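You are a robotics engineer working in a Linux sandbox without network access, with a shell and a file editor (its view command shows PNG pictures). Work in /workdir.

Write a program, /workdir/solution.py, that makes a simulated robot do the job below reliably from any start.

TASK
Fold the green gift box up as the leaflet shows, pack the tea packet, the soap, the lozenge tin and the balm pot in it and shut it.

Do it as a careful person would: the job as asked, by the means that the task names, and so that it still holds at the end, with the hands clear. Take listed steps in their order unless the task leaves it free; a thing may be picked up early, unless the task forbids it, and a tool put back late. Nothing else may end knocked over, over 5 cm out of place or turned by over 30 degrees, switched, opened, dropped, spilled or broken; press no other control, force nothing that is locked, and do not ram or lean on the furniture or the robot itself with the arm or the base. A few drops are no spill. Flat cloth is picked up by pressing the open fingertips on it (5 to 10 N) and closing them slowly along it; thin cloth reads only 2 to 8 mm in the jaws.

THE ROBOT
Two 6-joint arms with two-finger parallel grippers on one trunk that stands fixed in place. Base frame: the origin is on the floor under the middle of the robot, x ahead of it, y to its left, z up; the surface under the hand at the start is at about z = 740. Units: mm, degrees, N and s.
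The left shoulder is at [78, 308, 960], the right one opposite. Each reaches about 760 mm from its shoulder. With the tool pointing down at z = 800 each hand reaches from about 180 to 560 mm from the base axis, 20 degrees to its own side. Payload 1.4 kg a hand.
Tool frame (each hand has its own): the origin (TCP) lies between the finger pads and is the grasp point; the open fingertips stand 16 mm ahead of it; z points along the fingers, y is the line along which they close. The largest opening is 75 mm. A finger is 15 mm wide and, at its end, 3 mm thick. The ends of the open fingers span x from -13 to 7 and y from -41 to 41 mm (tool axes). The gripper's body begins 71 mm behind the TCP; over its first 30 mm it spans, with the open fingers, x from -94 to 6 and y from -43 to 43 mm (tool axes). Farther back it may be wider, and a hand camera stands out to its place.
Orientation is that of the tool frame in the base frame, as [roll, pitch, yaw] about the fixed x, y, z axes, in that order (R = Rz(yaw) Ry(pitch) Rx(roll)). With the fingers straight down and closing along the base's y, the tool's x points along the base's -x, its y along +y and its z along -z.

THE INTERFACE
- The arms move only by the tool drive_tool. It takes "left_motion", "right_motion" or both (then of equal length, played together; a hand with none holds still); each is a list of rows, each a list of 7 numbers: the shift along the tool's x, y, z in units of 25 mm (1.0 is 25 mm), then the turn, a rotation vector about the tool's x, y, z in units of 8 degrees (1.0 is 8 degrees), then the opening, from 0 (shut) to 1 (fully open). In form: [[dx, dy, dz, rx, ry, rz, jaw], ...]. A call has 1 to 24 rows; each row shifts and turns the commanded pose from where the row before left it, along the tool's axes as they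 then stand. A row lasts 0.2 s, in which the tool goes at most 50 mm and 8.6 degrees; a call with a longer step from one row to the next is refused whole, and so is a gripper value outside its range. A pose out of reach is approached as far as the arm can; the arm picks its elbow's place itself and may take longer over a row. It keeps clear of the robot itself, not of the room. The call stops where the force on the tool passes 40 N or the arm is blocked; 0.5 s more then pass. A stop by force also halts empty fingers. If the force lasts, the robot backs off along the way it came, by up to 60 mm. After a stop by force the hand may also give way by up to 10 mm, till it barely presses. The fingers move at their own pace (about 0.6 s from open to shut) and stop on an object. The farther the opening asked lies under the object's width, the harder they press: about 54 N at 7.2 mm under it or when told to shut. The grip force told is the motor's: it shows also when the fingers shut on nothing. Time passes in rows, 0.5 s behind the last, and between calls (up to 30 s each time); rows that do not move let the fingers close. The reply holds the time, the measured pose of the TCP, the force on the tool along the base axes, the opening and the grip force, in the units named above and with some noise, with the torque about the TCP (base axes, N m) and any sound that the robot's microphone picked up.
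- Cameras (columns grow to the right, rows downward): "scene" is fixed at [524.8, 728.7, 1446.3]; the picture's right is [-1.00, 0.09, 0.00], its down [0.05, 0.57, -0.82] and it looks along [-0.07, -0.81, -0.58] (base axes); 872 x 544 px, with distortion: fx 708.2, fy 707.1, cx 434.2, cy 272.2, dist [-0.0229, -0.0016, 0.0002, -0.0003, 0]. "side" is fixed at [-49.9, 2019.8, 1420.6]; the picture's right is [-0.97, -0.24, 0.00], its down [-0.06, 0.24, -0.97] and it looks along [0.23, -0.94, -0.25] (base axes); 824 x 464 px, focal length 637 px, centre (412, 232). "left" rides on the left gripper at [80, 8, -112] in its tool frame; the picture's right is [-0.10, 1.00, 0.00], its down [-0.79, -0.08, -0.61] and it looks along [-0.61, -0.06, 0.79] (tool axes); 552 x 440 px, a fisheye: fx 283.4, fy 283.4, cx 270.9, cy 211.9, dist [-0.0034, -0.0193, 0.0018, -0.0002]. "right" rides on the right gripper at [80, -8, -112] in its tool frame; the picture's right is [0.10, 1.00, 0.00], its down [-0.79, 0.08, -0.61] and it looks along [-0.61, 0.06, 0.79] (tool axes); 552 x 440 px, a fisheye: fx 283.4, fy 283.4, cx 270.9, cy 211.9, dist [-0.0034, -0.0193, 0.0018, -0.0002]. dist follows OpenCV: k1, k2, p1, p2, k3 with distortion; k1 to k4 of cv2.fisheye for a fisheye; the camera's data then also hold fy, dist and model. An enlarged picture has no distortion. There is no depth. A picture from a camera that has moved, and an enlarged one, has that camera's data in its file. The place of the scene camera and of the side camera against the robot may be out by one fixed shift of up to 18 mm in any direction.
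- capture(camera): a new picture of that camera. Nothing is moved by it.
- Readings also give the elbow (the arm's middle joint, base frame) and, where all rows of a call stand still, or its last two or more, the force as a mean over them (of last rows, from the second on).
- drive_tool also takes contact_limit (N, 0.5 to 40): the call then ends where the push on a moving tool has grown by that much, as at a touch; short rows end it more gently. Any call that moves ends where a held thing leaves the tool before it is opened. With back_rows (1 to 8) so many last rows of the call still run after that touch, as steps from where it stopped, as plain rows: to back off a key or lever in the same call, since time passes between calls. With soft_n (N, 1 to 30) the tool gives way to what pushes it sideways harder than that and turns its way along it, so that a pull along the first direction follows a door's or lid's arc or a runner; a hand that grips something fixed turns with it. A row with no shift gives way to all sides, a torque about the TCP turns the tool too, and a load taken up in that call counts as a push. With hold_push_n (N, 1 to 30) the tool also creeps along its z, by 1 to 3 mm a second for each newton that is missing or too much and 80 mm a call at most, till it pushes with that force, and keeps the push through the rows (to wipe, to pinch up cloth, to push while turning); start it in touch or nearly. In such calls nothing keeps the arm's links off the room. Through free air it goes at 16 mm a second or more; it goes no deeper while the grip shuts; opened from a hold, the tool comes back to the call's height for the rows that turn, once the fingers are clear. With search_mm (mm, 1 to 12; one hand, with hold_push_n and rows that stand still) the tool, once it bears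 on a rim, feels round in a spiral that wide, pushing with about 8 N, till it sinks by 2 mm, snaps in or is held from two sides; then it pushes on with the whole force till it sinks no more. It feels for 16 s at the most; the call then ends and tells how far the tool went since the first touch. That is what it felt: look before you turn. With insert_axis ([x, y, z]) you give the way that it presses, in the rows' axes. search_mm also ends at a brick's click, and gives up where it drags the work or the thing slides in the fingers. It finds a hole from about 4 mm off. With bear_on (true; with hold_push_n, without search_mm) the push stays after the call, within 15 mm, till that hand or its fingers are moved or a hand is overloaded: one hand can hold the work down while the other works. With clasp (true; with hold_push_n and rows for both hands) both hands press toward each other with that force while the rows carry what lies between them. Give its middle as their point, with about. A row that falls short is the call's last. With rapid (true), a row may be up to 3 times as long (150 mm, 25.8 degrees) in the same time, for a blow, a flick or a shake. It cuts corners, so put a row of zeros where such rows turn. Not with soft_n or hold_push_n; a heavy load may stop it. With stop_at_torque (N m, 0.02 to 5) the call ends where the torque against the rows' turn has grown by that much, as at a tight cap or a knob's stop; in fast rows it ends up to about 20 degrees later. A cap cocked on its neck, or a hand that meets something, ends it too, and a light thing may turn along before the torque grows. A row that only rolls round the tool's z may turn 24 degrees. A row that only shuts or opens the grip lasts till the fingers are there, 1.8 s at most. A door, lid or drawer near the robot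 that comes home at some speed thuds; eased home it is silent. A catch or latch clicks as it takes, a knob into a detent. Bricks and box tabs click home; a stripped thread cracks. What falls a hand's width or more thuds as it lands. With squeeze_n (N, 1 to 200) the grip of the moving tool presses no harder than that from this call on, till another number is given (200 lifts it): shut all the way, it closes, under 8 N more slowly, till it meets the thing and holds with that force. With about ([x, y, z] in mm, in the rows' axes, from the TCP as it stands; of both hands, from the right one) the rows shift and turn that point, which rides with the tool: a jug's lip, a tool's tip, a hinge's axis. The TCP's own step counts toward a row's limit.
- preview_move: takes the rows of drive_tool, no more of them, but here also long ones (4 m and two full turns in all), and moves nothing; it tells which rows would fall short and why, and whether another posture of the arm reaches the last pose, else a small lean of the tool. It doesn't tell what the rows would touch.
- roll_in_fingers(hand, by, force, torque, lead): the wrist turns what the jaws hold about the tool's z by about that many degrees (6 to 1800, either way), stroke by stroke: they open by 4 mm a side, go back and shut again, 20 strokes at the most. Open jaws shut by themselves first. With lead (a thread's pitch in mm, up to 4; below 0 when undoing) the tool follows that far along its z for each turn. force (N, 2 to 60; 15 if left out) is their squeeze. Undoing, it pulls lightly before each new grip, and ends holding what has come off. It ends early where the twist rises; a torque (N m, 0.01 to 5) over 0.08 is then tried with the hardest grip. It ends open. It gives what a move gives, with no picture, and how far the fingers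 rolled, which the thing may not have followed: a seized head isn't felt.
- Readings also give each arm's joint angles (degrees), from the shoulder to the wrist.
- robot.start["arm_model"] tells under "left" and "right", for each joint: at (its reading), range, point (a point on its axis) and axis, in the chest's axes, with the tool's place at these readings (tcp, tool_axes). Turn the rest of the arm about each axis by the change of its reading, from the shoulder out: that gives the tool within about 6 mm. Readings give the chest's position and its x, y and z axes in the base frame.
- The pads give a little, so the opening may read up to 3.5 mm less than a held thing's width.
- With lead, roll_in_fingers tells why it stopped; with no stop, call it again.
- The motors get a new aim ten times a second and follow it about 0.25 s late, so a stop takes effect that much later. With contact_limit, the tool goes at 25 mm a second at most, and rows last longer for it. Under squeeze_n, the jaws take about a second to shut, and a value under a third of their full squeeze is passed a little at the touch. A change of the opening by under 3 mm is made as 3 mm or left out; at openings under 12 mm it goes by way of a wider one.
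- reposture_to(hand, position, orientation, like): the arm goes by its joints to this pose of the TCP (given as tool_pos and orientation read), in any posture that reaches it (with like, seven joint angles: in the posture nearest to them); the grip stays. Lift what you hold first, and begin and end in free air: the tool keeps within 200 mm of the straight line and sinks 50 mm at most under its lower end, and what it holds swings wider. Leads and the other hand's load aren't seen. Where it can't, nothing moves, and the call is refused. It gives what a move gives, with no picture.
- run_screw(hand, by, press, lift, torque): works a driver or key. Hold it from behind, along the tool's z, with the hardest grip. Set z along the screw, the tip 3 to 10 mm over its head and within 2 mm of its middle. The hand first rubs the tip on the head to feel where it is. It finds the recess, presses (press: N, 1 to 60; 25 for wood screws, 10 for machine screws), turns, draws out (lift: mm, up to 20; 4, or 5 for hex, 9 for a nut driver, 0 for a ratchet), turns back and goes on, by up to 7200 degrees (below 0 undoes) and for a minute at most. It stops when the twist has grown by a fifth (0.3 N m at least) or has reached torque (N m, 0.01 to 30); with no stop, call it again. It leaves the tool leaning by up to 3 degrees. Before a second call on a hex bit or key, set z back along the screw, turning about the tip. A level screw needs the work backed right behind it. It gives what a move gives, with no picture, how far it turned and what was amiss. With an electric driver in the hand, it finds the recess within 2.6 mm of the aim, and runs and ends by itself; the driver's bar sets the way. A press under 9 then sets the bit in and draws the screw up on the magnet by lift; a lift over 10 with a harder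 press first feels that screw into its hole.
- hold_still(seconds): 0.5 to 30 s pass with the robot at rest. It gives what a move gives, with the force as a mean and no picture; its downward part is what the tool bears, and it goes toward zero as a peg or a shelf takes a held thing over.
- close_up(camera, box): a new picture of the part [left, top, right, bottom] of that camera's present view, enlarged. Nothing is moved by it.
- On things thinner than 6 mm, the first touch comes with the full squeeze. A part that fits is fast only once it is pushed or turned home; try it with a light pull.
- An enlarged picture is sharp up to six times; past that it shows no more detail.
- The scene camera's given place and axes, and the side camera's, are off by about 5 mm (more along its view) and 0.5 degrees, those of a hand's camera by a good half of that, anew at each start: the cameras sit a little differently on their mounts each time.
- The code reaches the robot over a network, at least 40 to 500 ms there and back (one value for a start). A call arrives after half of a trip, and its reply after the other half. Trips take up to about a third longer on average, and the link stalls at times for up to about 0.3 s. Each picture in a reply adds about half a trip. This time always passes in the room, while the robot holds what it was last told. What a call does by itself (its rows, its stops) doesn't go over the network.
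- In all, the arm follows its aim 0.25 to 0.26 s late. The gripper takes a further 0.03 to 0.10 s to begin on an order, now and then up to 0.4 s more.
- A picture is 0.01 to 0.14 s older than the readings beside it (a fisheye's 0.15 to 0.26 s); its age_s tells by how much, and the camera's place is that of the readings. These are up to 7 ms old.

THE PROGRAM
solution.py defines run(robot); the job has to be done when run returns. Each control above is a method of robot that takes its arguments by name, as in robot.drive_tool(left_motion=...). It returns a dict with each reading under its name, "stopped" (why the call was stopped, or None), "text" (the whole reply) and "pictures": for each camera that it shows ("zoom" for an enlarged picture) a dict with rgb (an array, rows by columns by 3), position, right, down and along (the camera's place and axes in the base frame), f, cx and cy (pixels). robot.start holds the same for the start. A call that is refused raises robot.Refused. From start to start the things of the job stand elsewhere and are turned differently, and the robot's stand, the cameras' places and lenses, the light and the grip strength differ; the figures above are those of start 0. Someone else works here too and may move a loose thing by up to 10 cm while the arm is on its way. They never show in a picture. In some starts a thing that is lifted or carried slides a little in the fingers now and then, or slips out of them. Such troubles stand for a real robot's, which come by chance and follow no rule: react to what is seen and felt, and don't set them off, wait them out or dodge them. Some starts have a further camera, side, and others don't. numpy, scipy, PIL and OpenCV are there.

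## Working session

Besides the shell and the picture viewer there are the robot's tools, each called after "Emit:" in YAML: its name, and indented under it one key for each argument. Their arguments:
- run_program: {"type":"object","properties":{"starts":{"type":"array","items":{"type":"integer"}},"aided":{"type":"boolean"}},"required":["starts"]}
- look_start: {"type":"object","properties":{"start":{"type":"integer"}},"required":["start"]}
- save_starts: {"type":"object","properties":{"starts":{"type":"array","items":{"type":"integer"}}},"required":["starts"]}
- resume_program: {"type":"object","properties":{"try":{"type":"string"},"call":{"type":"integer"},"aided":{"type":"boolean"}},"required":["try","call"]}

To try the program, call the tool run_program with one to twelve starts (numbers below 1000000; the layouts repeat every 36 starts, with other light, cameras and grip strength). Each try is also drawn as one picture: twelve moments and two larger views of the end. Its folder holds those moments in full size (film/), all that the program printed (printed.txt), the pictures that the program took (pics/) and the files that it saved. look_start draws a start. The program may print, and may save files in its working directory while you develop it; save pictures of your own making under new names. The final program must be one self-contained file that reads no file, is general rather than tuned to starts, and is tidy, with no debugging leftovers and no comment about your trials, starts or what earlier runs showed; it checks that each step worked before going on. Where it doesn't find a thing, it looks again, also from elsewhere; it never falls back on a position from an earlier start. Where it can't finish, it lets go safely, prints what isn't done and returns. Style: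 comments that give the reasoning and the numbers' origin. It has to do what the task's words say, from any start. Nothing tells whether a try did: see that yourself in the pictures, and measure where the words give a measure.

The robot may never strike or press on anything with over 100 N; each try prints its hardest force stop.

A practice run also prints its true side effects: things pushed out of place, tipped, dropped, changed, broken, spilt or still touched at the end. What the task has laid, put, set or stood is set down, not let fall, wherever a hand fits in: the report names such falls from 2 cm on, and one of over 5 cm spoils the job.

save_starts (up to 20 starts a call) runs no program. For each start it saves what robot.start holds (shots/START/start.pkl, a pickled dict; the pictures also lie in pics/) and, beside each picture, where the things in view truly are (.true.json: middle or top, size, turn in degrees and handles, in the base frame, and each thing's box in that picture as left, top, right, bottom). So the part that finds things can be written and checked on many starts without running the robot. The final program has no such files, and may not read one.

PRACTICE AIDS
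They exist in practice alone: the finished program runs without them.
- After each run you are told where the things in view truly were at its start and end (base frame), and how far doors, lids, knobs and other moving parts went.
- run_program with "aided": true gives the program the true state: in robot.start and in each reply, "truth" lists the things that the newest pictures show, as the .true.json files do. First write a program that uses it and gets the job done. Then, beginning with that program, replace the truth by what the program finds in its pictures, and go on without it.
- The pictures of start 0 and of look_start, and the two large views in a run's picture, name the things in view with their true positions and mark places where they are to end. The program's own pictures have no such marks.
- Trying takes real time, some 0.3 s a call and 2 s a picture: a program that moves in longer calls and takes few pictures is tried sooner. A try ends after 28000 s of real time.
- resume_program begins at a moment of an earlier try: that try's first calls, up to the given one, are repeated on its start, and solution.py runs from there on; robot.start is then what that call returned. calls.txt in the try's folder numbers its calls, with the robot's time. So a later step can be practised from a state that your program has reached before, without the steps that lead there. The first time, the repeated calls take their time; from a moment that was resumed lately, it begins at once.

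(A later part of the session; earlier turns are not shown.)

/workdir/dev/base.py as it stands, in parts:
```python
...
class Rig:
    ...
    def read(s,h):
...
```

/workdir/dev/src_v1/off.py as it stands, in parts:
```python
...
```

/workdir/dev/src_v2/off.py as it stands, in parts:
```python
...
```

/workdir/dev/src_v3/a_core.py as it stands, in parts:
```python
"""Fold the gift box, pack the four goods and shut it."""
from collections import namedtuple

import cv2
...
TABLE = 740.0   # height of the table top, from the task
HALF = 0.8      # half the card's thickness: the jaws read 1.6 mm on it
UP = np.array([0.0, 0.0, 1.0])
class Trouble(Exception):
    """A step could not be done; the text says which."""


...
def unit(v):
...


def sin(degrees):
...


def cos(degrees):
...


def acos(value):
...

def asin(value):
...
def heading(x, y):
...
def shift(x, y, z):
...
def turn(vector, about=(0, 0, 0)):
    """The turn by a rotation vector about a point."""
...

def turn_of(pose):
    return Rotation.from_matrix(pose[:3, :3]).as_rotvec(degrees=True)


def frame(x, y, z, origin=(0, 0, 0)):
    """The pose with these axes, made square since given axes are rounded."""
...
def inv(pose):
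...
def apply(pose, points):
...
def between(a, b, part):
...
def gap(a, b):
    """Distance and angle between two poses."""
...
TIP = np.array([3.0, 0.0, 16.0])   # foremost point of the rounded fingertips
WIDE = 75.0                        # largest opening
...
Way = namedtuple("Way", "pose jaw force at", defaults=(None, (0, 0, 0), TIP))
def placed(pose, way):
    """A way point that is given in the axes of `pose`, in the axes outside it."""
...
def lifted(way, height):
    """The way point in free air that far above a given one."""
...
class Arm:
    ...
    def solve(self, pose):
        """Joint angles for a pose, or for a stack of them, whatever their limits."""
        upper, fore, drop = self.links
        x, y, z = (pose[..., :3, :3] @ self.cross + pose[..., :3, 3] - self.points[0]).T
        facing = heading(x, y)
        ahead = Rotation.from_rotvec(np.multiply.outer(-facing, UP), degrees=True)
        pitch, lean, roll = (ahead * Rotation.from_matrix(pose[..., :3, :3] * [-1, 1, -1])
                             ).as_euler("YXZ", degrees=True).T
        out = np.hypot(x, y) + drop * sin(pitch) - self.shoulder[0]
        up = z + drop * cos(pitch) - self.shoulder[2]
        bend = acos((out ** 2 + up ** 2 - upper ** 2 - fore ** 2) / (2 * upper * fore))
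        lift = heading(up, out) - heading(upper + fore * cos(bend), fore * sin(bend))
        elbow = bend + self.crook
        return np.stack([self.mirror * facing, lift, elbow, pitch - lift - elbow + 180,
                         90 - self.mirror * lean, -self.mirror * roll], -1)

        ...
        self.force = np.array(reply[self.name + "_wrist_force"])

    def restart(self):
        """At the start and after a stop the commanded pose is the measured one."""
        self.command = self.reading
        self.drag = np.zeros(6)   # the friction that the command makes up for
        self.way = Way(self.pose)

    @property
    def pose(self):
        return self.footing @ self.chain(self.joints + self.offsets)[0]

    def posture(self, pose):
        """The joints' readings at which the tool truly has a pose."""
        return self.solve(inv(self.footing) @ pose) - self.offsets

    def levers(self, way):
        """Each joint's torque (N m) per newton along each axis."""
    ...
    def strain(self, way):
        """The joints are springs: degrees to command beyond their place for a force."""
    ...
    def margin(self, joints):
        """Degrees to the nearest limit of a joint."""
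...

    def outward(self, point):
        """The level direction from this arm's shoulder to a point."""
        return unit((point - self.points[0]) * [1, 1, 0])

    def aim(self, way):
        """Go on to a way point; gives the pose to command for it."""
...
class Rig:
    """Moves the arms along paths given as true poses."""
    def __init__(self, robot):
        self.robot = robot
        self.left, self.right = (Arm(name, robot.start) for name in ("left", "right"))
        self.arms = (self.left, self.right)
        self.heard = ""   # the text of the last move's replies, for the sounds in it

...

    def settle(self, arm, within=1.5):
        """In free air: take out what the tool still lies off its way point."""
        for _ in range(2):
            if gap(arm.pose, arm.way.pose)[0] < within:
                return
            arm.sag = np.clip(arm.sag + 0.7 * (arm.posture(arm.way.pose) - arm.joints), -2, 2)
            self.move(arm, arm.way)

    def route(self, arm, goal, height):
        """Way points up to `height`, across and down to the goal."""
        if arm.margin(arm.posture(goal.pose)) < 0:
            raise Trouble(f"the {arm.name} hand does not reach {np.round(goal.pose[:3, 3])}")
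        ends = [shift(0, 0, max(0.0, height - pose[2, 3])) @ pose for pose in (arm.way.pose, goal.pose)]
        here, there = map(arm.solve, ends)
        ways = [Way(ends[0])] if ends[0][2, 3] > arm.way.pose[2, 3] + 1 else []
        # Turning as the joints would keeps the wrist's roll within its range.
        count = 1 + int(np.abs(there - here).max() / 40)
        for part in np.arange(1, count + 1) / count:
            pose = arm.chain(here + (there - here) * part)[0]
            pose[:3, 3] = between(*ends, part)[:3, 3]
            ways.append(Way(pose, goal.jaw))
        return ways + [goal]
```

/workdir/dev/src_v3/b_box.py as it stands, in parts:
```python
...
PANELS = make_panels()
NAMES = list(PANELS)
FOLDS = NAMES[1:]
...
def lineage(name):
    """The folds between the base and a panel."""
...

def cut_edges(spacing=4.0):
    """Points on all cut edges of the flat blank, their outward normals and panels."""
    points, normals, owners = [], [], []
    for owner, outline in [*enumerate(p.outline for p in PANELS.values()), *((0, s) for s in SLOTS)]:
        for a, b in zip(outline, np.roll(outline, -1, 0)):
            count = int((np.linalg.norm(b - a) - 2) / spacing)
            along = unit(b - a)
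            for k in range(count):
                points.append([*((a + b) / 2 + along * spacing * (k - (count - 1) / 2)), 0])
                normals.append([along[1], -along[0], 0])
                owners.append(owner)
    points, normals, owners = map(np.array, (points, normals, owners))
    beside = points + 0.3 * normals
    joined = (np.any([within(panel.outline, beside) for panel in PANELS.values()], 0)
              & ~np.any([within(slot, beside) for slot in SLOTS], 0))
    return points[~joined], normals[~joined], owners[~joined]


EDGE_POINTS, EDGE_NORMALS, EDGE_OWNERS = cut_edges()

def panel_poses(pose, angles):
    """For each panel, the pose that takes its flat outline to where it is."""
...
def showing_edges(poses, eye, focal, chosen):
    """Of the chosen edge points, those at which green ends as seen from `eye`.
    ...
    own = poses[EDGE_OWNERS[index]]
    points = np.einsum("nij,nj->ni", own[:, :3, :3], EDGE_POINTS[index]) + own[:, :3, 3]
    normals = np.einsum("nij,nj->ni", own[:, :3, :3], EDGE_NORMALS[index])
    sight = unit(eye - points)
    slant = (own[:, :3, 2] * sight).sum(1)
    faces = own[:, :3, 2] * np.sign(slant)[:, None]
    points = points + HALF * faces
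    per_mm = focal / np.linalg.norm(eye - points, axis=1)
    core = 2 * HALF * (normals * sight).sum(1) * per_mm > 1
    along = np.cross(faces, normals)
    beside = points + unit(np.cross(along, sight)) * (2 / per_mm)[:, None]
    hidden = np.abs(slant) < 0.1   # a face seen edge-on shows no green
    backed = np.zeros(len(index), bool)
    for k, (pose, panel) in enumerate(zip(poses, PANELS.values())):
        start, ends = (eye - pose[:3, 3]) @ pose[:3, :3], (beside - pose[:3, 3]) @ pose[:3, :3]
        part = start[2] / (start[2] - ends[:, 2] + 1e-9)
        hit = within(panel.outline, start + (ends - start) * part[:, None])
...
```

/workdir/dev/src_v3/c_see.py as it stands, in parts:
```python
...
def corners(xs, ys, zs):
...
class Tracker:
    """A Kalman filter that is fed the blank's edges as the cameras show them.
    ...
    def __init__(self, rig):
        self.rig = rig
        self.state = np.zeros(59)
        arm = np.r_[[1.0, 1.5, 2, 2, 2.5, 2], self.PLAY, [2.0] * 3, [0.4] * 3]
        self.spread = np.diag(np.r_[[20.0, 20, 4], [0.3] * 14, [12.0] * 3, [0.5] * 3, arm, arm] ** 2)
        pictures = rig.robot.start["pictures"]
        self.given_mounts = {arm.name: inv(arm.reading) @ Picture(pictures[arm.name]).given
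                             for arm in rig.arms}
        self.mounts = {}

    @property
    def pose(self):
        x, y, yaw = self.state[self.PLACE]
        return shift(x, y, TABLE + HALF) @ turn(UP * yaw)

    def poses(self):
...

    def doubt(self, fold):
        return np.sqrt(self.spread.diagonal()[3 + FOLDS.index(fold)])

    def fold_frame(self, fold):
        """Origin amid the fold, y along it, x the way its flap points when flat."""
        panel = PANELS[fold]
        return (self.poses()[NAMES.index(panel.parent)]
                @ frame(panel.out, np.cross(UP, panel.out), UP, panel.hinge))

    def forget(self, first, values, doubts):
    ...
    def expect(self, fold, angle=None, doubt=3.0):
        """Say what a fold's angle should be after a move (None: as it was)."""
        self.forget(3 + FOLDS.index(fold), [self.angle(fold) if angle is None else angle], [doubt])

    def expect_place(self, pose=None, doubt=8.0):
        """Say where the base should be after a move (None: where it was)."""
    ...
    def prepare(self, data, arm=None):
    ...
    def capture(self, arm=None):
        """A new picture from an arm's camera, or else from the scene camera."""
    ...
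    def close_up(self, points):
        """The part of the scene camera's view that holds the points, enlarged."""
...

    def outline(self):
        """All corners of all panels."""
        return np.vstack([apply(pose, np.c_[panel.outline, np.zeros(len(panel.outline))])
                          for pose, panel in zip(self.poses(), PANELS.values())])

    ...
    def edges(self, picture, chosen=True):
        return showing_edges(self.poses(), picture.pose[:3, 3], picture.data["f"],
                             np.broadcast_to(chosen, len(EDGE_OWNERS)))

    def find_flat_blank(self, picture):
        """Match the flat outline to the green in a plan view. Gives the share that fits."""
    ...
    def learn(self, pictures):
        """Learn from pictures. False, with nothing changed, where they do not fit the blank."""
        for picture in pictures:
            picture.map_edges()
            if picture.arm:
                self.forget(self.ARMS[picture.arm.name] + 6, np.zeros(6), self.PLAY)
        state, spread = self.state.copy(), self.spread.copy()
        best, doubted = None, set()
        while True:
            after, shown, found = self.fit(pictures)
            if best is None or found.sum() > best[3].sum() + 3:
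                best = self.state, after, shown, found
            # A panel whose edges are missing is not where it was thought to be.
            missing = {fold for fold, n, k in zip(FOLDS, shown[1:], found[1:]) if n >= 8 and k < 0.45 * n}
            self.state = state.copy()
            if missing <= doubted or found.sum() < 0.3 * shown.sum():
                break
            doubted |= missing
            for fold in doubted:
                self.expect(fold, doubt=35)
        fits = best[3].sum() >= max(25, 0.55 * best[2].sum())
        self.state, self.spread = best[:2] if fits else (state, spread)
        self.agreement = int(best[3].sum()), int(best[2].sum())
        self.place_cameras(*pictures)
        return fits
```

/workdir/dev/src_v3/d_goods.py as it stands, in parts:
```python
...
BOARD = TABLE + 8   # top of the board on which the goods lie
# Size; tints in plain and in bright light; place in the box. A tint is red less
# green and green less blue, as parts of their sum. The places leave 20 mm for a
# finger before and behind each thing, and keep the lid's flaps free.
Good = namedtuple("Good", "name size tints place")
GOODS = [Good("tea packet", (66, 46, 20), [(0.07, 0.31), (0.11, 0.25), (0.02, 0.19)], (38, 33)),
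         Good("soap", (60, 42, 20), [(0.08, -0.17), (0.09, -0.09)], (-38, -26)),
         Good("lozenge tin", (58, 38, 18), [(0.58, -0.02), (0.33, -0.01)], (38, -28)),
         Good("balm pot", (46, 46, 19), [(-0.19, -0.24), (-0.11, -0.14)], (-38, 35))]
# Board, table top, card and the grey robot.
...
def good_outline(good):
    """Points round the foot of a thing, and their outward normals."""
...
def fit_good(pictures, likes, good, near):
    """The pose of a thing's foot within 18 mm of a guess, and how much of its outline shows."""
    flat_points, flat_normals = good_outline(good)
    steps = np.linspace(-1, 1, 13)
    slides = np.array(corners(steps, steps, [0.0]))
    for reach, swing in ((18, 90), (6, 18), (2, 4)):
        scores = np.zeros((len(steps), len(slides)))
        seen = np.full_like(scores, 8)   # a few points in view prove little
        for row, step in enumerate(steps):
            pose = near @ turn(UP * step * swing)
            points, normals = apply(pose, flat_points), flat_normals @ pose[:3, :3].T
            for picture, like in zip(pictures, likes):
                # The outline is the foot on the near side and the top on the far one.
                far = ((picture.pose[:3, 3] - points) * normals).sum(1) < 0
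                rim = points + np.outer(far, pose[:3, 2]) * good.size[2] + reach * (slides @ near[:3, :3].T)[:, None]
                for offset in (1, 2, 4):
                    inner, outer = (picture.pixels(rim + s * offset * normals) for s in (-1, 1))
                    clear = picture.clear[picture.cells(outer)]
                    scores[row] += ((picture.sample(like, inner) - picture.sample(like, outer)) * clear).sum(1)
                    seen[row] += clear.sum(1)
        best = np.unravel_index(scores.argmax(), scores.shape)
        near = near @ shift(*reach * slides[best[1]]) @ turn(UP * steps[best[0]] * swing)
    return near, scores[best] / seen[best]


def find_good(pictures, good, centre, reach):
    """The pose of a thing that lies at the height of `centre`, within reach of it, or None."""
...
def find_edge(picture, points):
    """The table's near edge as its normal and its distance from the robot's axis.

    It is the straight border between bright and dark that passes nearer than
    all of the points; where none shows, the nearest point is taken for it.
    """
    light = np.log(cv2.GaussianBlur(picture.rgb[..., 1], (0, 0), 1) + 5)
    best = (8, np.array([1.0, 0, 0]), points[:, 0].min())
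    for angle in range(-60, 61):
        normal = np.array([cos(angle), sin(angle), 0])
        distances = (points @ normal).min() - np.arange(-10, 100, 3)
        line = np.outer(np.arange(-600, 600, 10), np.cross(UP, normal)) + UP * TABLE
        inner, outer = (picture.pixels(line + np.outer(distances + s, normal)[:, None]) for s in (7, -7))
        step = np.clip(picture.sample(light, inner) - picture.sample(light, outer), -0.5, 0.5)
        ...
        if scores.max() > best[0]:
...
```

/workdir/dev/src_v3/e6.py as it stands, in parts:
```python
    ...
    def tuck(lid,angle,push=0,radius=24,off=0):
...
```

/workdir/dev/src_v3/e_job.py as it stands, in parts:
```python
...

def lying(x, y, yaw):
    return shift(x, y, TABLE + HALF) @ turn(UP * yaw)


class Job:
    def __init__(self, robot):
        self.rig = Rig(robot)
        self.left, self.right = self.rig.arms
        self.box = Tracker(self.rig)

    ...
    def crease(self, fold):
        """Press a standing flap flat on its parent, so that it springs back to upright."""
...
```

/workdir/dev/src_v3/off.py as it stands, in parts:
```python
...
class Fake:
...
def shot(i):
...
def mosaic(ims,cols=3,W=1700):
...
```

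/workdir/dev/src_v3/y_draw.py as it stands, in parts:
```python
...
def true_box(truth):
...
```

```bash
cd /workdir/src && cp -r /workdir/src /workdir/dev/src_v4; cat t3.py t5.py | cut -c1-220; for r in 037 038 039; do echo "---- $r"; sed -n "/^def mark/,\$p" ../runs/${r}_start6/solution.py | grep -v '^CHECK=' | tail -n +4 | cut -c1-220; done
```

```text
# t3.py run n... : replay saved looks offline, draw overlays
exec(open('/workdir/src/off.py').read())
ims=[]
for n in sys.argv[2:]:
    st,ps,truth=pickle.load(open(glob.glob(f'/workdir/runs/{sys.argv[1]}*/k{int(n):04d}.pk')[0],'rb'))
    j=restore(pickle.loads(st),Fake(None)); b=j.box
    pics=[b.prepare({**d,'rgb':cv2.imdecode(e,1)},a and getattr(j,a)) for d,e,a in ps]
    t=time.time(); ok=b.learn(pics); ta=true_angles(truth) if truth else {}
    print(n,ok,b.agreement,round(time.time()-t,1),b.state[:3],true_box(truth) if truth else '',' '.join(f'{SHORT[f]}:{b.angle(f):.0f}'+(f'({ta[f]:.0f})' if abs(ta.get(f,b.angle(f))-b.angle(f))>2 else '') for f in FOLDS))
    ims+=[overlay(b,p) for p in pics]
mosaic(ims,int(os.environ.get('C',2)),int(os.environ.get('W',1600)))
exec(open('/workdir/src/off.py').read())
st,_=shot(6); rig=Rig(Fake(st)); R=rig.right; B=lying(414,-200,185); side=-1
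def way(back, lid, lean, radius=120, push=0.0, width=3, close=0, off=0):
    pose = Job.lid_pose(None,back, lid)
    point = apply(pose, (0, 124.3 + radius, -3 - off))
    at = pad(-side, width)
    return Way(hand(point, side * (Y * cos(lean) - UP * sin(lean)), (-Y * sin(lean) - UP * cos(lean)) * cos(25) - X * sin(25), at), width, pose[:3, 2] * push - close * Y, at)
back=42;lean=43
for k in [(back,0,lean,165,0,3,0,22),(back,0,lean,120,0,3,0,22),(90,0,25,118,1,3,0,0),(90,30,25,105,1.2,3,0,0),(90,50,25,85,1.5,40,0,0),(90,68,30,66,2,WIDE,1,0),(90,90,15,70,5,WIDE,3,0)]:
    J=R.solve(B@way(*k).pose); print(J,R.margin(J))
print(R.solve(shift(0,0,60)@B@way(back,0,lean,165,0,3,0,22).pose))
---- 037
def script(j):
    global TRUTH,SNAPS
    TRUTH=True; SNAPS=False
    self=j; press=22
    arm, box, panel = self.right, self.box, PANELS['top']
    side = easy_side(arm, self.at(*panel.hinge), box.pose[:3, :3] @ panel.out)
    hinge = panel.hinge + HALF * UP + 22 * X
    def way(tilt, width, foot, press=0.0):
        return stand(hinge - foot * panel.out, panel.out, tilt, width, side, press)
    wide=way(2,WIDE,18)
    self.hover(arm, wide)
    self.land(arm, lifted(wide, 6))
    self.play(arm, *bearing(wide, press), speed=10)
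    self.play(arm, way(10,50,18,press), way(10,30,18,press), squeeze_n=200)
    for k in range(3):
        self.play(arm, way(0,24,18,press), way(0,12,8,press), way(0,2,1,press)._replace(jaw=0), speed=6)
        note('closed')
        done=arm.width<2.5
        self.play(arm, way(15 if done else 40, 2, 1, 14)._replace(jaw=0))
        note('rolled')
        self.play(arm, way(15, 14, 4, 0), lifted(way(0, 34, 18, 0),3))
        note('open')
        if done: break
        self.play(arm, *bearing(way(0,34,18), press), speed=10)
    self.play(arm,lifted(way(0, 60, 15),90))
    box.expect_place(); box.expect('top',50,10); box.expect('inner',25,15)
    self.look(arm,scene=True)
    mark('braked')

---- 038
def script(j):
    for k in range(3):
        if j.box.angle('front')>38: break
        j.pinch('front',most=90)
    mark('raised')
    j.front()
    mark('front')

---- 039
def script(j):
    global TRUTH,SNAPS
    TRUTH=True; SNAPS=False
    arm,box=j.right,j.box
    side=easy_side(arm,j.at(0,-75),box.pose[:3,1])
    tilt=12
    best=None
    for s in (1,-1):
        at=np.array([-2.5,0,14.8]); w=Way(hand((0,-72,50),s*X,-UP,at),3,at=at); w=w._replace(pose=w.pose@turn((0,tilt,0),at))
        m=arm.margin(arm.posture(box.pose@w.pose)); log(s,m,apply(w.pose,[(2.5,0,15.9),(-7.4,0,13.7)]))
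        if best is None or m>best[0]: best=m,w
    w=best[1]
    j.hover(arm,w._replace(jaw=WIDE)); j.land(arm,lifted(w,8))
    j.play(arm,*bearing(w,12)); note('p12')
    j.play(arm,w._replace(force=-24*UP)); note('p24')
    j.play(arm,w,lifted(w,30)); note('off')
    j.play(arm,*bearing(w,24)); j.rig.robot.hold_still(seconds=20); note('held')
    j.play(arm,w,lifted(w,60)); note('off')
    for fold in('tuck','right wing','left wing'):
        log('--',fold)
        for k in range(6):
            if j.box.angle(fold)>58: break
            j.pinch(fold,most=135)
        mark(fold.split()[0])
```

```bash
cd /workdir/src && X=' look ' ./lg 037 | head -40; X=' look ' ./lg 038 | head -40; for r in 027 047; do echo "---- $r"; sed -n "/^def script/,\$p" ../runs/${r}_start6/solution.py | grep -v '^CHECK=' | cut -c1-220; done; nproc; df -h /workdir | tail -1
```

```text
== runs/037_start6
308 closed r[22,-121,-0] lag[-0,-2,1] F[4,3,23] w4/54 | 418 -202 187 top:28 inn:66 rs:80 rfe:80 rbe:82 ls:82 lfe:76 lbe:75
310 rolled r[13,-113,3] lag[9,-10,-2] F[6,-0,21] w3/54 | 436 -202 191 fro:2 top:66 inn:61 ls:89 lfe:94
312 open r[20,-106,8] lag[2,0,-4] F[-6,-2,-1] w34/0 | 436 -203 191 fro:-0 top:32 inn:45 ls:83 lfe:82
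315 closed r[20,-112,-1] lag[2,-11,1] F[-1,1,22] w4/54 | 436 -205 191 top:50 inn:43
317 rolled r[17,-108,3] lag[5,-15,-2] F[-3,1,21] w3/55 | 433 -209 188 fro:4 top:90 inn:35 rfe:85
319 open r[20,-105,7] lag[2,-1,-3] F[-4,-1,-1] w34/0 | 429 -206 187 fro:-0 top:44 inn:45 rfe:84 lfe:75
322 closed r[22,-112,-1] lag[0,-11,1] F[-1,2,23] w2/54 | 430 -208 187 top:70 inn:21
324 rolled r[22,-110,-0] lag[0,-13,1] F[1,2,18] w3/54 | 430 -208 187 top:96 inn:35 rs:84 rfe:102
326 open r[21,-105,6] lag[1,-1,-2] F[7,5,2] w34/0 | 429 -206 187 top:50 inn:45 rs:83 rfe:84
330 seen | 429 -207 187 
== mark braked call 331 t 515.8
end 515.8 real 78
== runs/038_start6
339 tilted 40 w63 r[19,-65,1] lag[3,5,0] F[1,-4,19] w54/6 | 429 -206 187 fro:50 top:77 inn:34 rs:83 rfe:94 rbe:82 ls:82 lfe:95 lbe:75
340 peak 58 r[19,-65,1] lag[3,5,0] F[1,-4,19] w54/6 | 429 -206 187 
343 seen | 430 -214 187 fro:23 top:50 inn:38 rfe:84 lfe:82
350 tilted 40 w60 r[22,-57,1] lag[0,4,0] F[3,-2,21] w45/0 | 430 -214 187 fro:87 top:47 rfe:95 lfe:100
351 peak 76 r[22,-57,1] lag[0,4,0] F[3,-2,21] w45/0 | 430 -214 187 fro:91 rfe:98 lfe:101
354 seen | 431 -216 187 fro:45 rfe:84 lfe:82
== mark raised call 355 t 550.5
side -1 tilt 40
363 roll0 l[10,-101,29] lag[-0,-2,-5] F[1,-2,-1] w44/0 | 438 -212 187 fro:47 top:56 inn:48 ls:85
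365 roll1 l[10,-74,39] lag[0,-4,-2] F[9,-15,-1] w44/2 | 438 -212 187 fro:91 top:45 inn:43 rfe:100 lfe:94
367 roll2 l[12,-72,50] lag[-2,-5,-13] F[-0,-1,4] w42/3 | 438 -212 187 top:37 inn:70 rs:85 rfe:98 lfe:99
369 roll3 l[14,-74,25] lag[-4,-3,1] F[3,-14,5] w31/1 | 438 -212 187 top:74 rs:88 rfe:92 ls:88 lfe:92
371 roll4 l[13,-76,11] lag[-3,-1,6] F[-0,2,3] w20/4 | 438 -212 187 top:84 inn:82 rfe:90 lfe:90
373 roll5 l[12,-77,12] lag[-2,-1,3] F[-5,10,-1] w8/3 | 438 -212 187 top:74 inn:106
375 roll6 l[12,-77,11] lag[-2,-1,4] F[1,-3,-1] w7/39 | 438 -212 187 
377 roll7 l[11,-143,113] lag[-1,2,2] F[1,-0,-1] w75/0 | 438 -212 187 inn:104
381 seen | 439 -210 187 top:75
== mark front call 383 t 589.0
end 589.0 real 149
---- 027
def script(j):
    for fold in('right side','left side'): j.crease(fold)
    mark('sides')
    j.carry(lying(425,-230,175))
    for fold in ('right front ear','left front ear'): j.ear(fold)
    j.carry(lying(425,-230,190))
    for fold in ('right back ear','left back ear'): j.ear(fold)
    j.carry(lying(405,-175,190))
    mark('ears')
    for k in range(8):
        if j.flap('inner')[1]>27: break
        j.pinch('inner',most=85,most_tilt=36)
    mark('top')
    j.front()
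    mark('front')

---- 047
def script(j):
    global TRUTH
    TRUTH=True
    flatten(j,'right wing',1,3)
    flatten(j,'left wing',-1,3)
    mark('wings')
    tip_tray(j)
    mark('tipped')
    shut(j)
    j.rig.robot.hold_still(seconds=30)
    note('end',True)

2
/dev/vda        252G  2.6G   79G   4% /
```

```bash
cd /workdir/src && cat > t6.py <<'E'
exec(open('/workdir/src/off.py').read())
ims=[]
for i in (0,6,9,20,32,27):
    st,th=shot(i); ims.append(np.uint8(st['pictures']['scene']['rgb'][:,:,::-1]))
    print(i,[(t['name'],[round(v) for v in t.get('centre',t.get('top',[0,0]))[:2]]) for t in th if not t['name'].startswith('green gift box ')])
mosaic(ims,3,1800)
for i in range(36):
    st,th=shot(i); print(i,np.round(true_box(th)),end='; ')
E
python3 t6.py | cut -c1-900; cat t4.py
```

```text
0 [('green gift box', [407, -266]), ('tea packet', [459, 7]), ('soap', [462, 103]), ('lozenge tin', [546, 100]), ('balm pot', [543, 4])]
6 [('green gift box', [497, -212]), ('tea packet', [379, 76]), ('soap', [395, 170]), ('lozenge tin', [478, 156]), ('balm pot', [462, 62]), ('goods board', [429, 116])]
9 [('green gift box', [473, -202]), ('tea packet', [390, 62]), ('soap', [405, 157]), ('lozenge tin', [488, 144]), ('balm pot', [473, 50]), ('goods board', [439, 103])]
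20 [('green gift box', [286, -210]), ('tea packet', [242, 127]), ('soap', [285, 213]), ('lozenge tin', [360, 175]), ('balm pot', [317, 90]), ('goods board', [301, 151])]
32 [('green gift box', [309, -162]), ('tea packet', [485, 75]), ('soap', [560, 135]), ('lozenge tin', [612, 69]), ('balm pot', [538, 9])]
27 [('green gift box', [513, -237]), ('tea packet', [424, 63]), ('soap', [420, 159]), ('lozenge tin', [504, 163]), ('balm pot', [508, 67]), ('goods board', [464, 113])]
0 [ 407. -266.  191.]; 1 [ 489. -212.  197.]; 2 [ 470. -248.  151.]; 3 [ 521. -254.  159.]; 4 [ 470. -253.  168.]; 5 [ 458. -284.  144.]; 6 [ 497. -212.  171.]; 7 [ 490. -160.  208.]; 8 [ 478. -245.  208.]; 9 [ 473. -202.  166.]; 10 [ 443. -295.  154.]; 11 [ 470. -257.  141.]; 12 [ 487. -261.  145.]; 13 [ 381. -260.  189.]; 14 [ 493. -234.  163.]; 15 [ 417. -201.  164.]; 16 [ 469. -185.  202.]; 17 [ 394. -249.  165.]; 18 [ 368. -257.  171.]; 19 [ 394. -259.  142.]; 20 [ 286. -210.  182.]; 21 [ 465. -195.  159.]; 22 [ 503. -239.  214.]; 23 [ 466. -237.  171.]; 24 [ 485. -245.  202.]; 25 [ 424. -193.  189.]; 26 [ 526. -240.  203.]; 27 [ 513. -237.  185.]; 28 [ 457. -244.  179.]; 29 [ 424. -239.  186.]; 30 [ 431. -247.  195.]; 31 [ 472. -175.  215.]; 32 [ 309. -162.  110.]; 33 [ 418. -226.  172.]; 34 [ 506. -247.  185.]; 35 [ 424. -231.  186.]; 
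from off import *
ims=[]
for i in range(36):
    st,th=shot(i); th={t['name']:t for t in th}; j=Job(Fake(st)); p=j.box.prepare(st['pictures']['scene']); j.box.find_flat_blank(p); j.box.learn([p])
    out=[]; t0=time.time(); pts=[j.box.outline()]; d0=j.box.pose[:2,3]-th['green gift box']['centre'][:2]
    for g in GOODS:
        q=find_good([p],g,np.array([420,0,BOARD]),380); t=th[g.name]
        if q is None: out.append(f'--{find_good.shares}')
        else:
            e=np.linalg.norm(q[:2,3]-t['centre'][:2]-d0); pts.append(apply(q,good_outline(g)[0]))
            out.append(f"{'BAD' if e>10 else ''}{e:.0f}/{wrap(heading(*q[:2,0])-t['yaw'],180) if g.size[0]!=46 else 0:.0f}{find_good.shares}")
    n,d=find_edge(p,pts[0]); print(i,*out,round(heading(*n[:2])),round(d),round((pts[0]@n).min()-d))
    x,y=np.meshgrid(np.arange(100,850,2.5),np.arange(300,-700,-2.5)); im=np.uint8(p.sample(p.rgb,p.pixels(np.stack([x,y,x*0+TABLE],-1))))[:,:,::-1].copy()
    f=lambda v:(int((v[0]-100)/2.5),int((300-v[1])/2.5)); a=np.cross(UP,n)
    cv2.line(im,f(n*d+a*900),f(n*d-a*900),(0,0,255),1)
    for v in np.vstack(pts[1:] or pts): cv2.circle(im,f(v),1,(255,255,255),-1)
    cv2.line(im,f((600,300)),f((600,-700)),(255,0,0),1); cv2.putText(im,str(i),(3,20),0,.8,(0,255,255),2); ims.append(im)
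mosaic(ims,9,1800)
```

View /tmp/a.png

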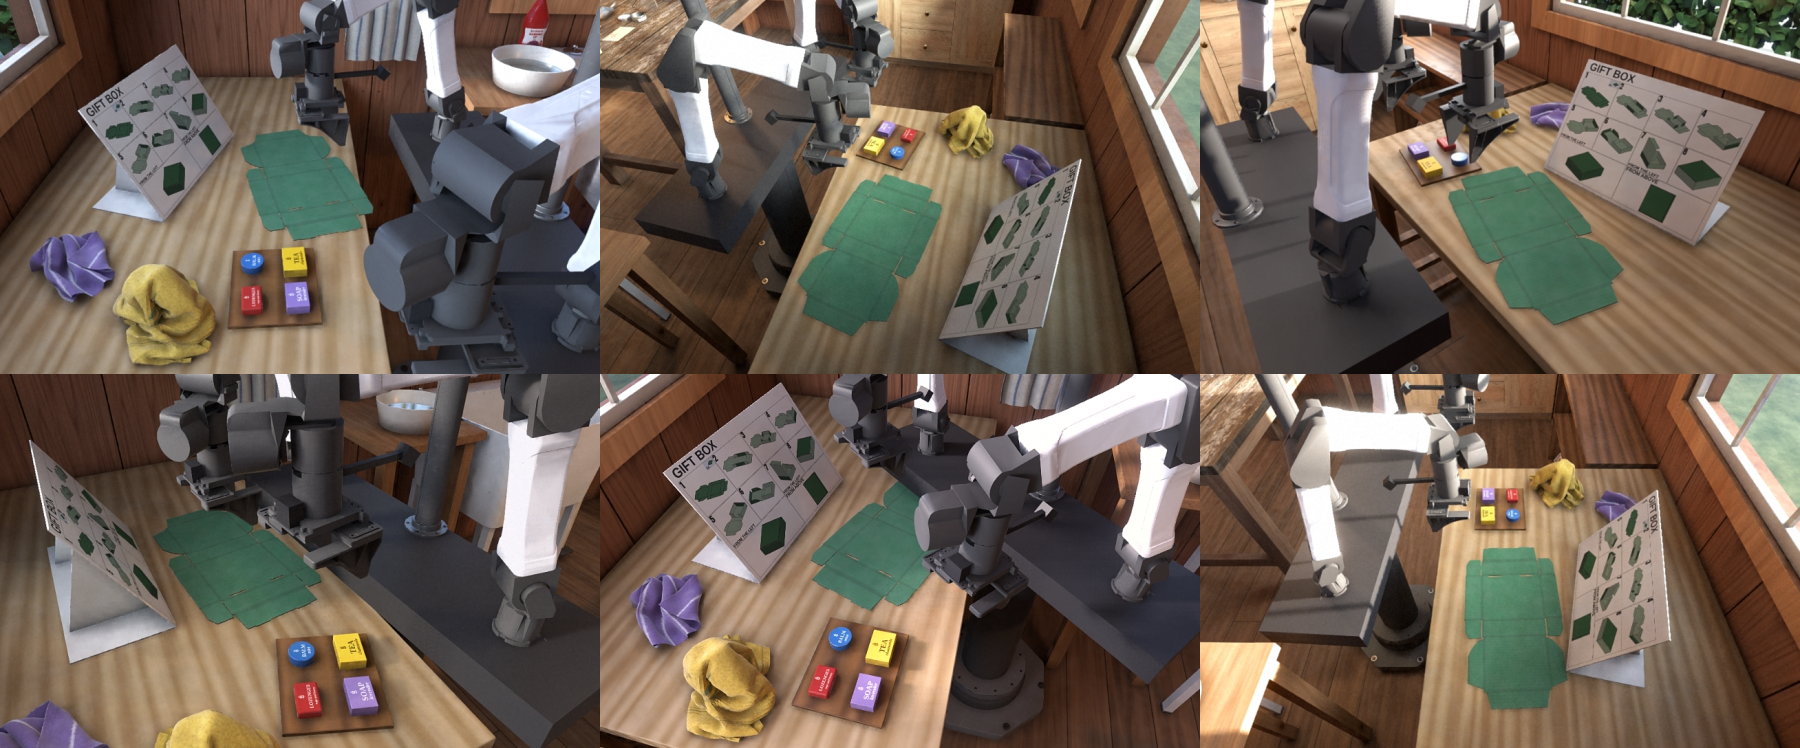

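```bash
cd /workdir/src && python3 - <<'E'
import re
s=open('a_core.py').read()
s=s.replace('''from collections import namedtuple
''','''import re
from collections import namedtuple
''')
s=s.replace('''    """A step could not be done; the text says which."""
''','''    """A step could not be done; the text says why."""


class Setback(Trouble):
    """A move went wrong in a way that another try may mend."""
''')
s=s.replace('''        bend = acos((out ** 2 + up ** 2 - upper ** 2 - fore ** 2) / (2 * upper * fore))
        lift = heading(up, out) - heading(upper + fore * cos(bend), fore * sin(bend))
        elbow = bend + self.crook
        return np.stack([self.mirror * facing, lift, elbow, pitch - lift - elbow + 180,
''','''        span = np.hypot(out, up)
        bend = acos((span ** 2 - upper ** 2 - fore ** 2) / (2 * upper * fore))
        elbow = bend + self.crook - np.maximum(0, span - upper - fore)
        bend = np.maximum(bend, self.limits[0, 2] - self.crook)
        lift = heading(up, out) - heading(upper + fore * cos(bend), fore * sin(bend))
        return np.stack([self.mirror * facing, lift, elbow, pitch - lift - bend - self.crook + 180,
''')
s=s.replace('''        """Joint angles for a pose, or for a stack of them, whatever their limits."""
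''','''        """Joint angles for a pose, or for a stack of them, whatever their limits.

        Beyond the arm's length the elbow's angle falls on by a degree per millimetre.
        """
''')
a=s.index('    @property\n    def lag'); b=s.index('    def outward')
s=s[:a]+'''    def slack(self, poses, strain=0.0):
        """About how many millimetres the tool could stray from each pose within the joints' limits."""
        joints = self.posture(poses)
        margins = np.minimum(joints + np.minimum(strain, 0) - self.limits[0],
                             self.limits[1] - joints - np.maximum(strain, 0))
        return (margins * [3, 3, 1, 3, 3, 3]).min(-1)   # a nearly straight elbow adds little reach

    def reaches(self, *ways):
        return all(self.slack(way.pose, self.strain(way)) > 3 for way in ways)

'''+s[b:]
a=s.index('        self.heard = ""   #'); b=s.index('    def settle')
s=s[:a]+'''        self.clicks = 0   # as heard by the microphone

    def note(self, reply):
        for arm in self.arms:
            arm.note(reply)
        self.clicks += reply["text"].count("click")

    def wait(self, seconds):
        self.note(self.robot.hold_still(seconds=seconds))

    def move(self, arm, *ways, **options):
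        self.move_both({arm: ways}, **options)

    def move_both(self, paths, speed=40.0, spin=8.0, holding=False, **options):
        """Play the arms' paths together; a stop is a setback."""
        steps = {arm: arm.steps(ways, speed, spin) for arm, ways in paths.items()}
        rows, step_of_row = {arm: [] for arm in paths}, []
        for index in range(max(map(len, steps.values()))):
            aims = {arm: arm.aim(ways[min(index, len(ways) - 1)]) for arm, ways in steps.items()}
            # The interface refuses rows of over 50 mm or 8.6 degrees.
            parts = 1 + int(max(np.divide(gap(arm.command, aims[arm]), (49, 8.5)).max()
                                for arm in paths))
            step_of_row += [index] * parts
            for arm in paths:
                for left in range(parts, 0, -1):
                    pose = between(arm.command, aims[arm], 1 / left)
                    step, arm.command = inv(arm.command) @ pose, pose
                    row = np.r_[step[:3, 3] / 25, turn_of(step) / 8, np.clip(arm.jaw / WIDE, 0, 1)]
                    rows[arm].append(row.tolist())
        for first in range(0, len(step_of_row), 24):
            motions = {arm.name + "_motion": rows[arm][first:first + 24] for arm in paths}
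            reply = self.robot.drive_tool(**motions, **options)
            self.note(reply)
            if reply["stopped"] or "out of reach" in reply["text"]:
                for arm in paths:
                    arm.restart()
                slip = re.search(r"row (\\d+).*left the tool", reply["text"])
                if holding or not slip:
                    raise Setback(reply["stopped"] or "a hand fell short of its way")
                # Card that gives way between the fingers is told as lost, too.
                done = step_of_row[:first + int(slip[1])][-1] + 1
                rest = {arm: ways[done:] or ways[-1:] for arm, ways in steps.items()}
                return self.move_both(rest, speed, spin, **options)

'''+s[b:]
s=s.replace('''        if arm.margin(arm.posture(goal.pose)) < 0:
            raise Trouble(f"the {arm.name} hand does not reach {np.round(goal.pose[:3, 3])}")
''','')
s=s.replace('''    def settle(self, arm, within=1.5):''','''    def settle(self, arm, **options):''').replace('''[0] < within:''','''[0] < 1.5:''').replace("self.move(arm, arm.way)\n","self.move(arm, arm.way, **options)\n")
s=s.replace('''def turn_of(pose):''','''def lying(x, y, yaw):
    """The pose of card on the table, or a stack of them."""
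    pose = np.tile(shift(0, 0, TABLE + HALF), np.shape(yaw) + (1, 1))
    pose[..., 0, :] = np.stack([cos(yaw), -sin(yaw), 0 * yaw, x], -1)
    pose[..., 1, :] = np.stack([sin(yaw), cos(yaw), 0 * yaw, y], -1)
    return pose


def turn_of(pose):''')
open('a_core.py','w').write(s)

s=open('b_box.py').read()
s=s.replace('''def cut_edges(spacing=4.0):
    """Points on all cut edges of the flat blank, their outward normals and panels."""''','''def edge_points(spacing=4.0):
    """Points round the flat panels: their outward normals, panels, and whether the card ends there."""''')
s=s.replace('''    return points[~joined], normals[~joined], owners[~joined]


EDGE_POINTS, EDGE_NORMALS, EDGE_OWNERS = cut_edges()''','''    return points, normals, owners, ~joined


EDGE_POINTS, EDGE_NORMALS, EDGE_OWNERS, EDGE_IS_CUT = edge_points()''')
s=s.replace("core = 2 * HALF * (normals * sight).sum(1) * per_mm > 1","core = EDGE_IS_CUT[index] & (2 * HALF * (normals * sight).sum(1) * per_mm > 1)")
open('b_box.py','w').write(s)

s=open('c_see.py').read()
s=s.replace('''        self.mounts = {}
''','''        self.mounts = {}
        self.locked = set()              # folds that can no longer move
        self.watched = EDGE_IS_CUT.copy()   # the edge points in use
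''')
s=s.replace('''        x, y, yaw = self.state[self.PLACE]
        return shift(x, y, TABLE + HALF) @ turn(UP * yaw)
''','''        return lying(*self.state[self.PLACE])
''')
a=s.index('    def doubt(self'); b=s.index('    def fold_frame'); s=s[:a]+s[b:]
s=s.replace('''        self.forget(3 + FOLDS.index(fold), [self.angle(fold) if angle is None else angle], [doubt])
''','''        if fold not in self.locked:
            self.forget(3 + FOLDS.index(fold), [self.angle(fold) if angle is None else angle], [doubt])

    def watch_creases(self, *panels):
        """Once these panels stand, their creases may show as outlines too."""
        self.watched |= np.isin(NAMES, panels)[EDGE_OWNERS]
''')
s=s.replace('''        return showing_edges(self.poses(), picture.pose[:3, 3], picture.data["f"],
                             np.broadcast_to(chosen, len(EDGE_OWNERS)))''','''        return showing_edges(self.poses(), picture.pose[:3, 3], picture.data["f"], self.watched & chosen)''')
s=s.replace('''            missing = {fold for fold, n, k in zip(FOLDS, shown[1:], found[1:]) if n >= 8 and k < 0.45 * n}
''','''            missing = {fold for fold, n, k in zip(FOLDS, shown[1:], found[1:])
                       if n >= 8 and k < 0.45 * n} - self.locked
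''')
s=s.replace('''            if best is None or found.sum() > best[3].sum() + 3:
                best = self.state, after, shown, found
''','''            # One edge of a flap may line up with another by chance, so a fold
            # that is far from where it should be has to explain more.
            surprise = np.abs(self.state - state)[self.ANGLES].max() / 4
            if best is None or found.sum() > best[3].sum() + max(3, surprise):
                best = self.state, after, shown, found
''')
s=s.replace('''    def outline(self):
        """All corners of all panels."""
        return np.vstack([apply(pose, np.c_[panel.outline, np.zeros(len(panel.outline))])
                          for pose, panel in zip(self.poses(), PANELS.values())])''','''    def outline(self):
        """All corners of all panels."""
        return np.vstack([apply(pose, np.c_[panel.outline, np.zeros(len(panel.outline))])
                          for pose, panel in zip(self.poses(), PANELS.values())])''')
open('c_see.py','w').write(s)

s=open('d_goods.py').read()
s=s.replace('(38, 33)','(38, 30)').replace('(-38, 35)','(-38, 32)').replace("The places leave 20 mm","The places leave 16 mm")
s=s.replace("for offset in (1, 2, 4):","for offset in np.array([1, 2, 4]) * max(1, reach / 12):")
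s=s.replace("np.arange(-10, 100, 3)","np.arange(-25, 36, 3)")
s=s.replace('''    It is the straight border between bright and dark that passes nearer than
    all of the points; where none shows, the nearest point is taken for it.''','''    It is the straight border between bright and dark that passes close by the
    nearest of the points; where none shows, that point is taken for it.''')
open('d_goods.py','w').write(s)
E
rm e_job.py
cat > e_bench.py <<'E'
# --------------------------------------------------------------------------
# The workplace: looking, getting about, and keeping the box within reach
# --------------------------------------------------------------------------

X, Y = np.eye(3)[:2]
WALL = 48.4   # the box's height


def pad(side, width):
    """The tip of one finger's pad (tool axes); side is +1 or -1 along the tool's y."""
    return TIP + [0, side * width / 2, 0]


def hand(point, closing, pointing=-UP, at=TIP):
    """The tool's pose with its point `at` at a point, and its y and z as given."""
    x = unit(np.cross(closing, pointing))
    return frame(x, np.cross(unit(pointing), x), unit(pointing), point) @ shift(*-np.asarray(at))


def down(toward, tilt):
    """The direction that leans from straight down toward a level one."""
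    return toward * sin(tilt) - UP * cos(tilt)


def stand(foot, toward, tilt, width, side, press=0.0):
    """One fingertip at `foot`; the other lies `toward` from it, raised by a tilt of the hand."""
    at = pad(-side, width)
    return Way(hand(foot, side * down(toward, tilt + 90), down(toward, tilt), at), width, -press * UP, at)


def bearing(way, press):
    """Way points that land on a way point lightly, and then press."""
    return [way._replace(force=-part * UP) for part in (0, 3, 3, press)]


def leaning(arm, point, roll=0.0, least=0):
    """The most upright open hand that the arm can hold at a point, leaning away from the shoulder."""
    out = arm.outward(point)
    upright = hand(point, turn(UP * (90 + roll))[:3, :3] @ out)
    poses = np.array([turn(np.cross(out, UP) * tilt, point) @ upright for tilt in range(least, 61, 5)])
    return Way(poses[np.minimum(arm.slack(poses), 30).argmax()], WIDE)


class Bench:
    """The robot at the table. Way points are in the box's axes unless a method says otherwise."""

    def __init__(self, robot):
        self.rig = Rig(robot)
        self.left, self.right = self.rig.arms
        self.box = Tracker(self.rig)
        self.lying = {}   # where each of the goods was last seen outside the box
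        self.packed = {}  # and in the box's axes once it is in there

    def at(self, x, y, z=0.0):
        """A point of the box in the base frame."""
        return apply(self.box.pose, (x, y, z))

    def clearance(self):
        """A height at which the fingertips pass over the box and the goods."""
        return max(self.box.outline()[:, 2].max(), TABLE + 30) + 40

    def go(self, arm, way):
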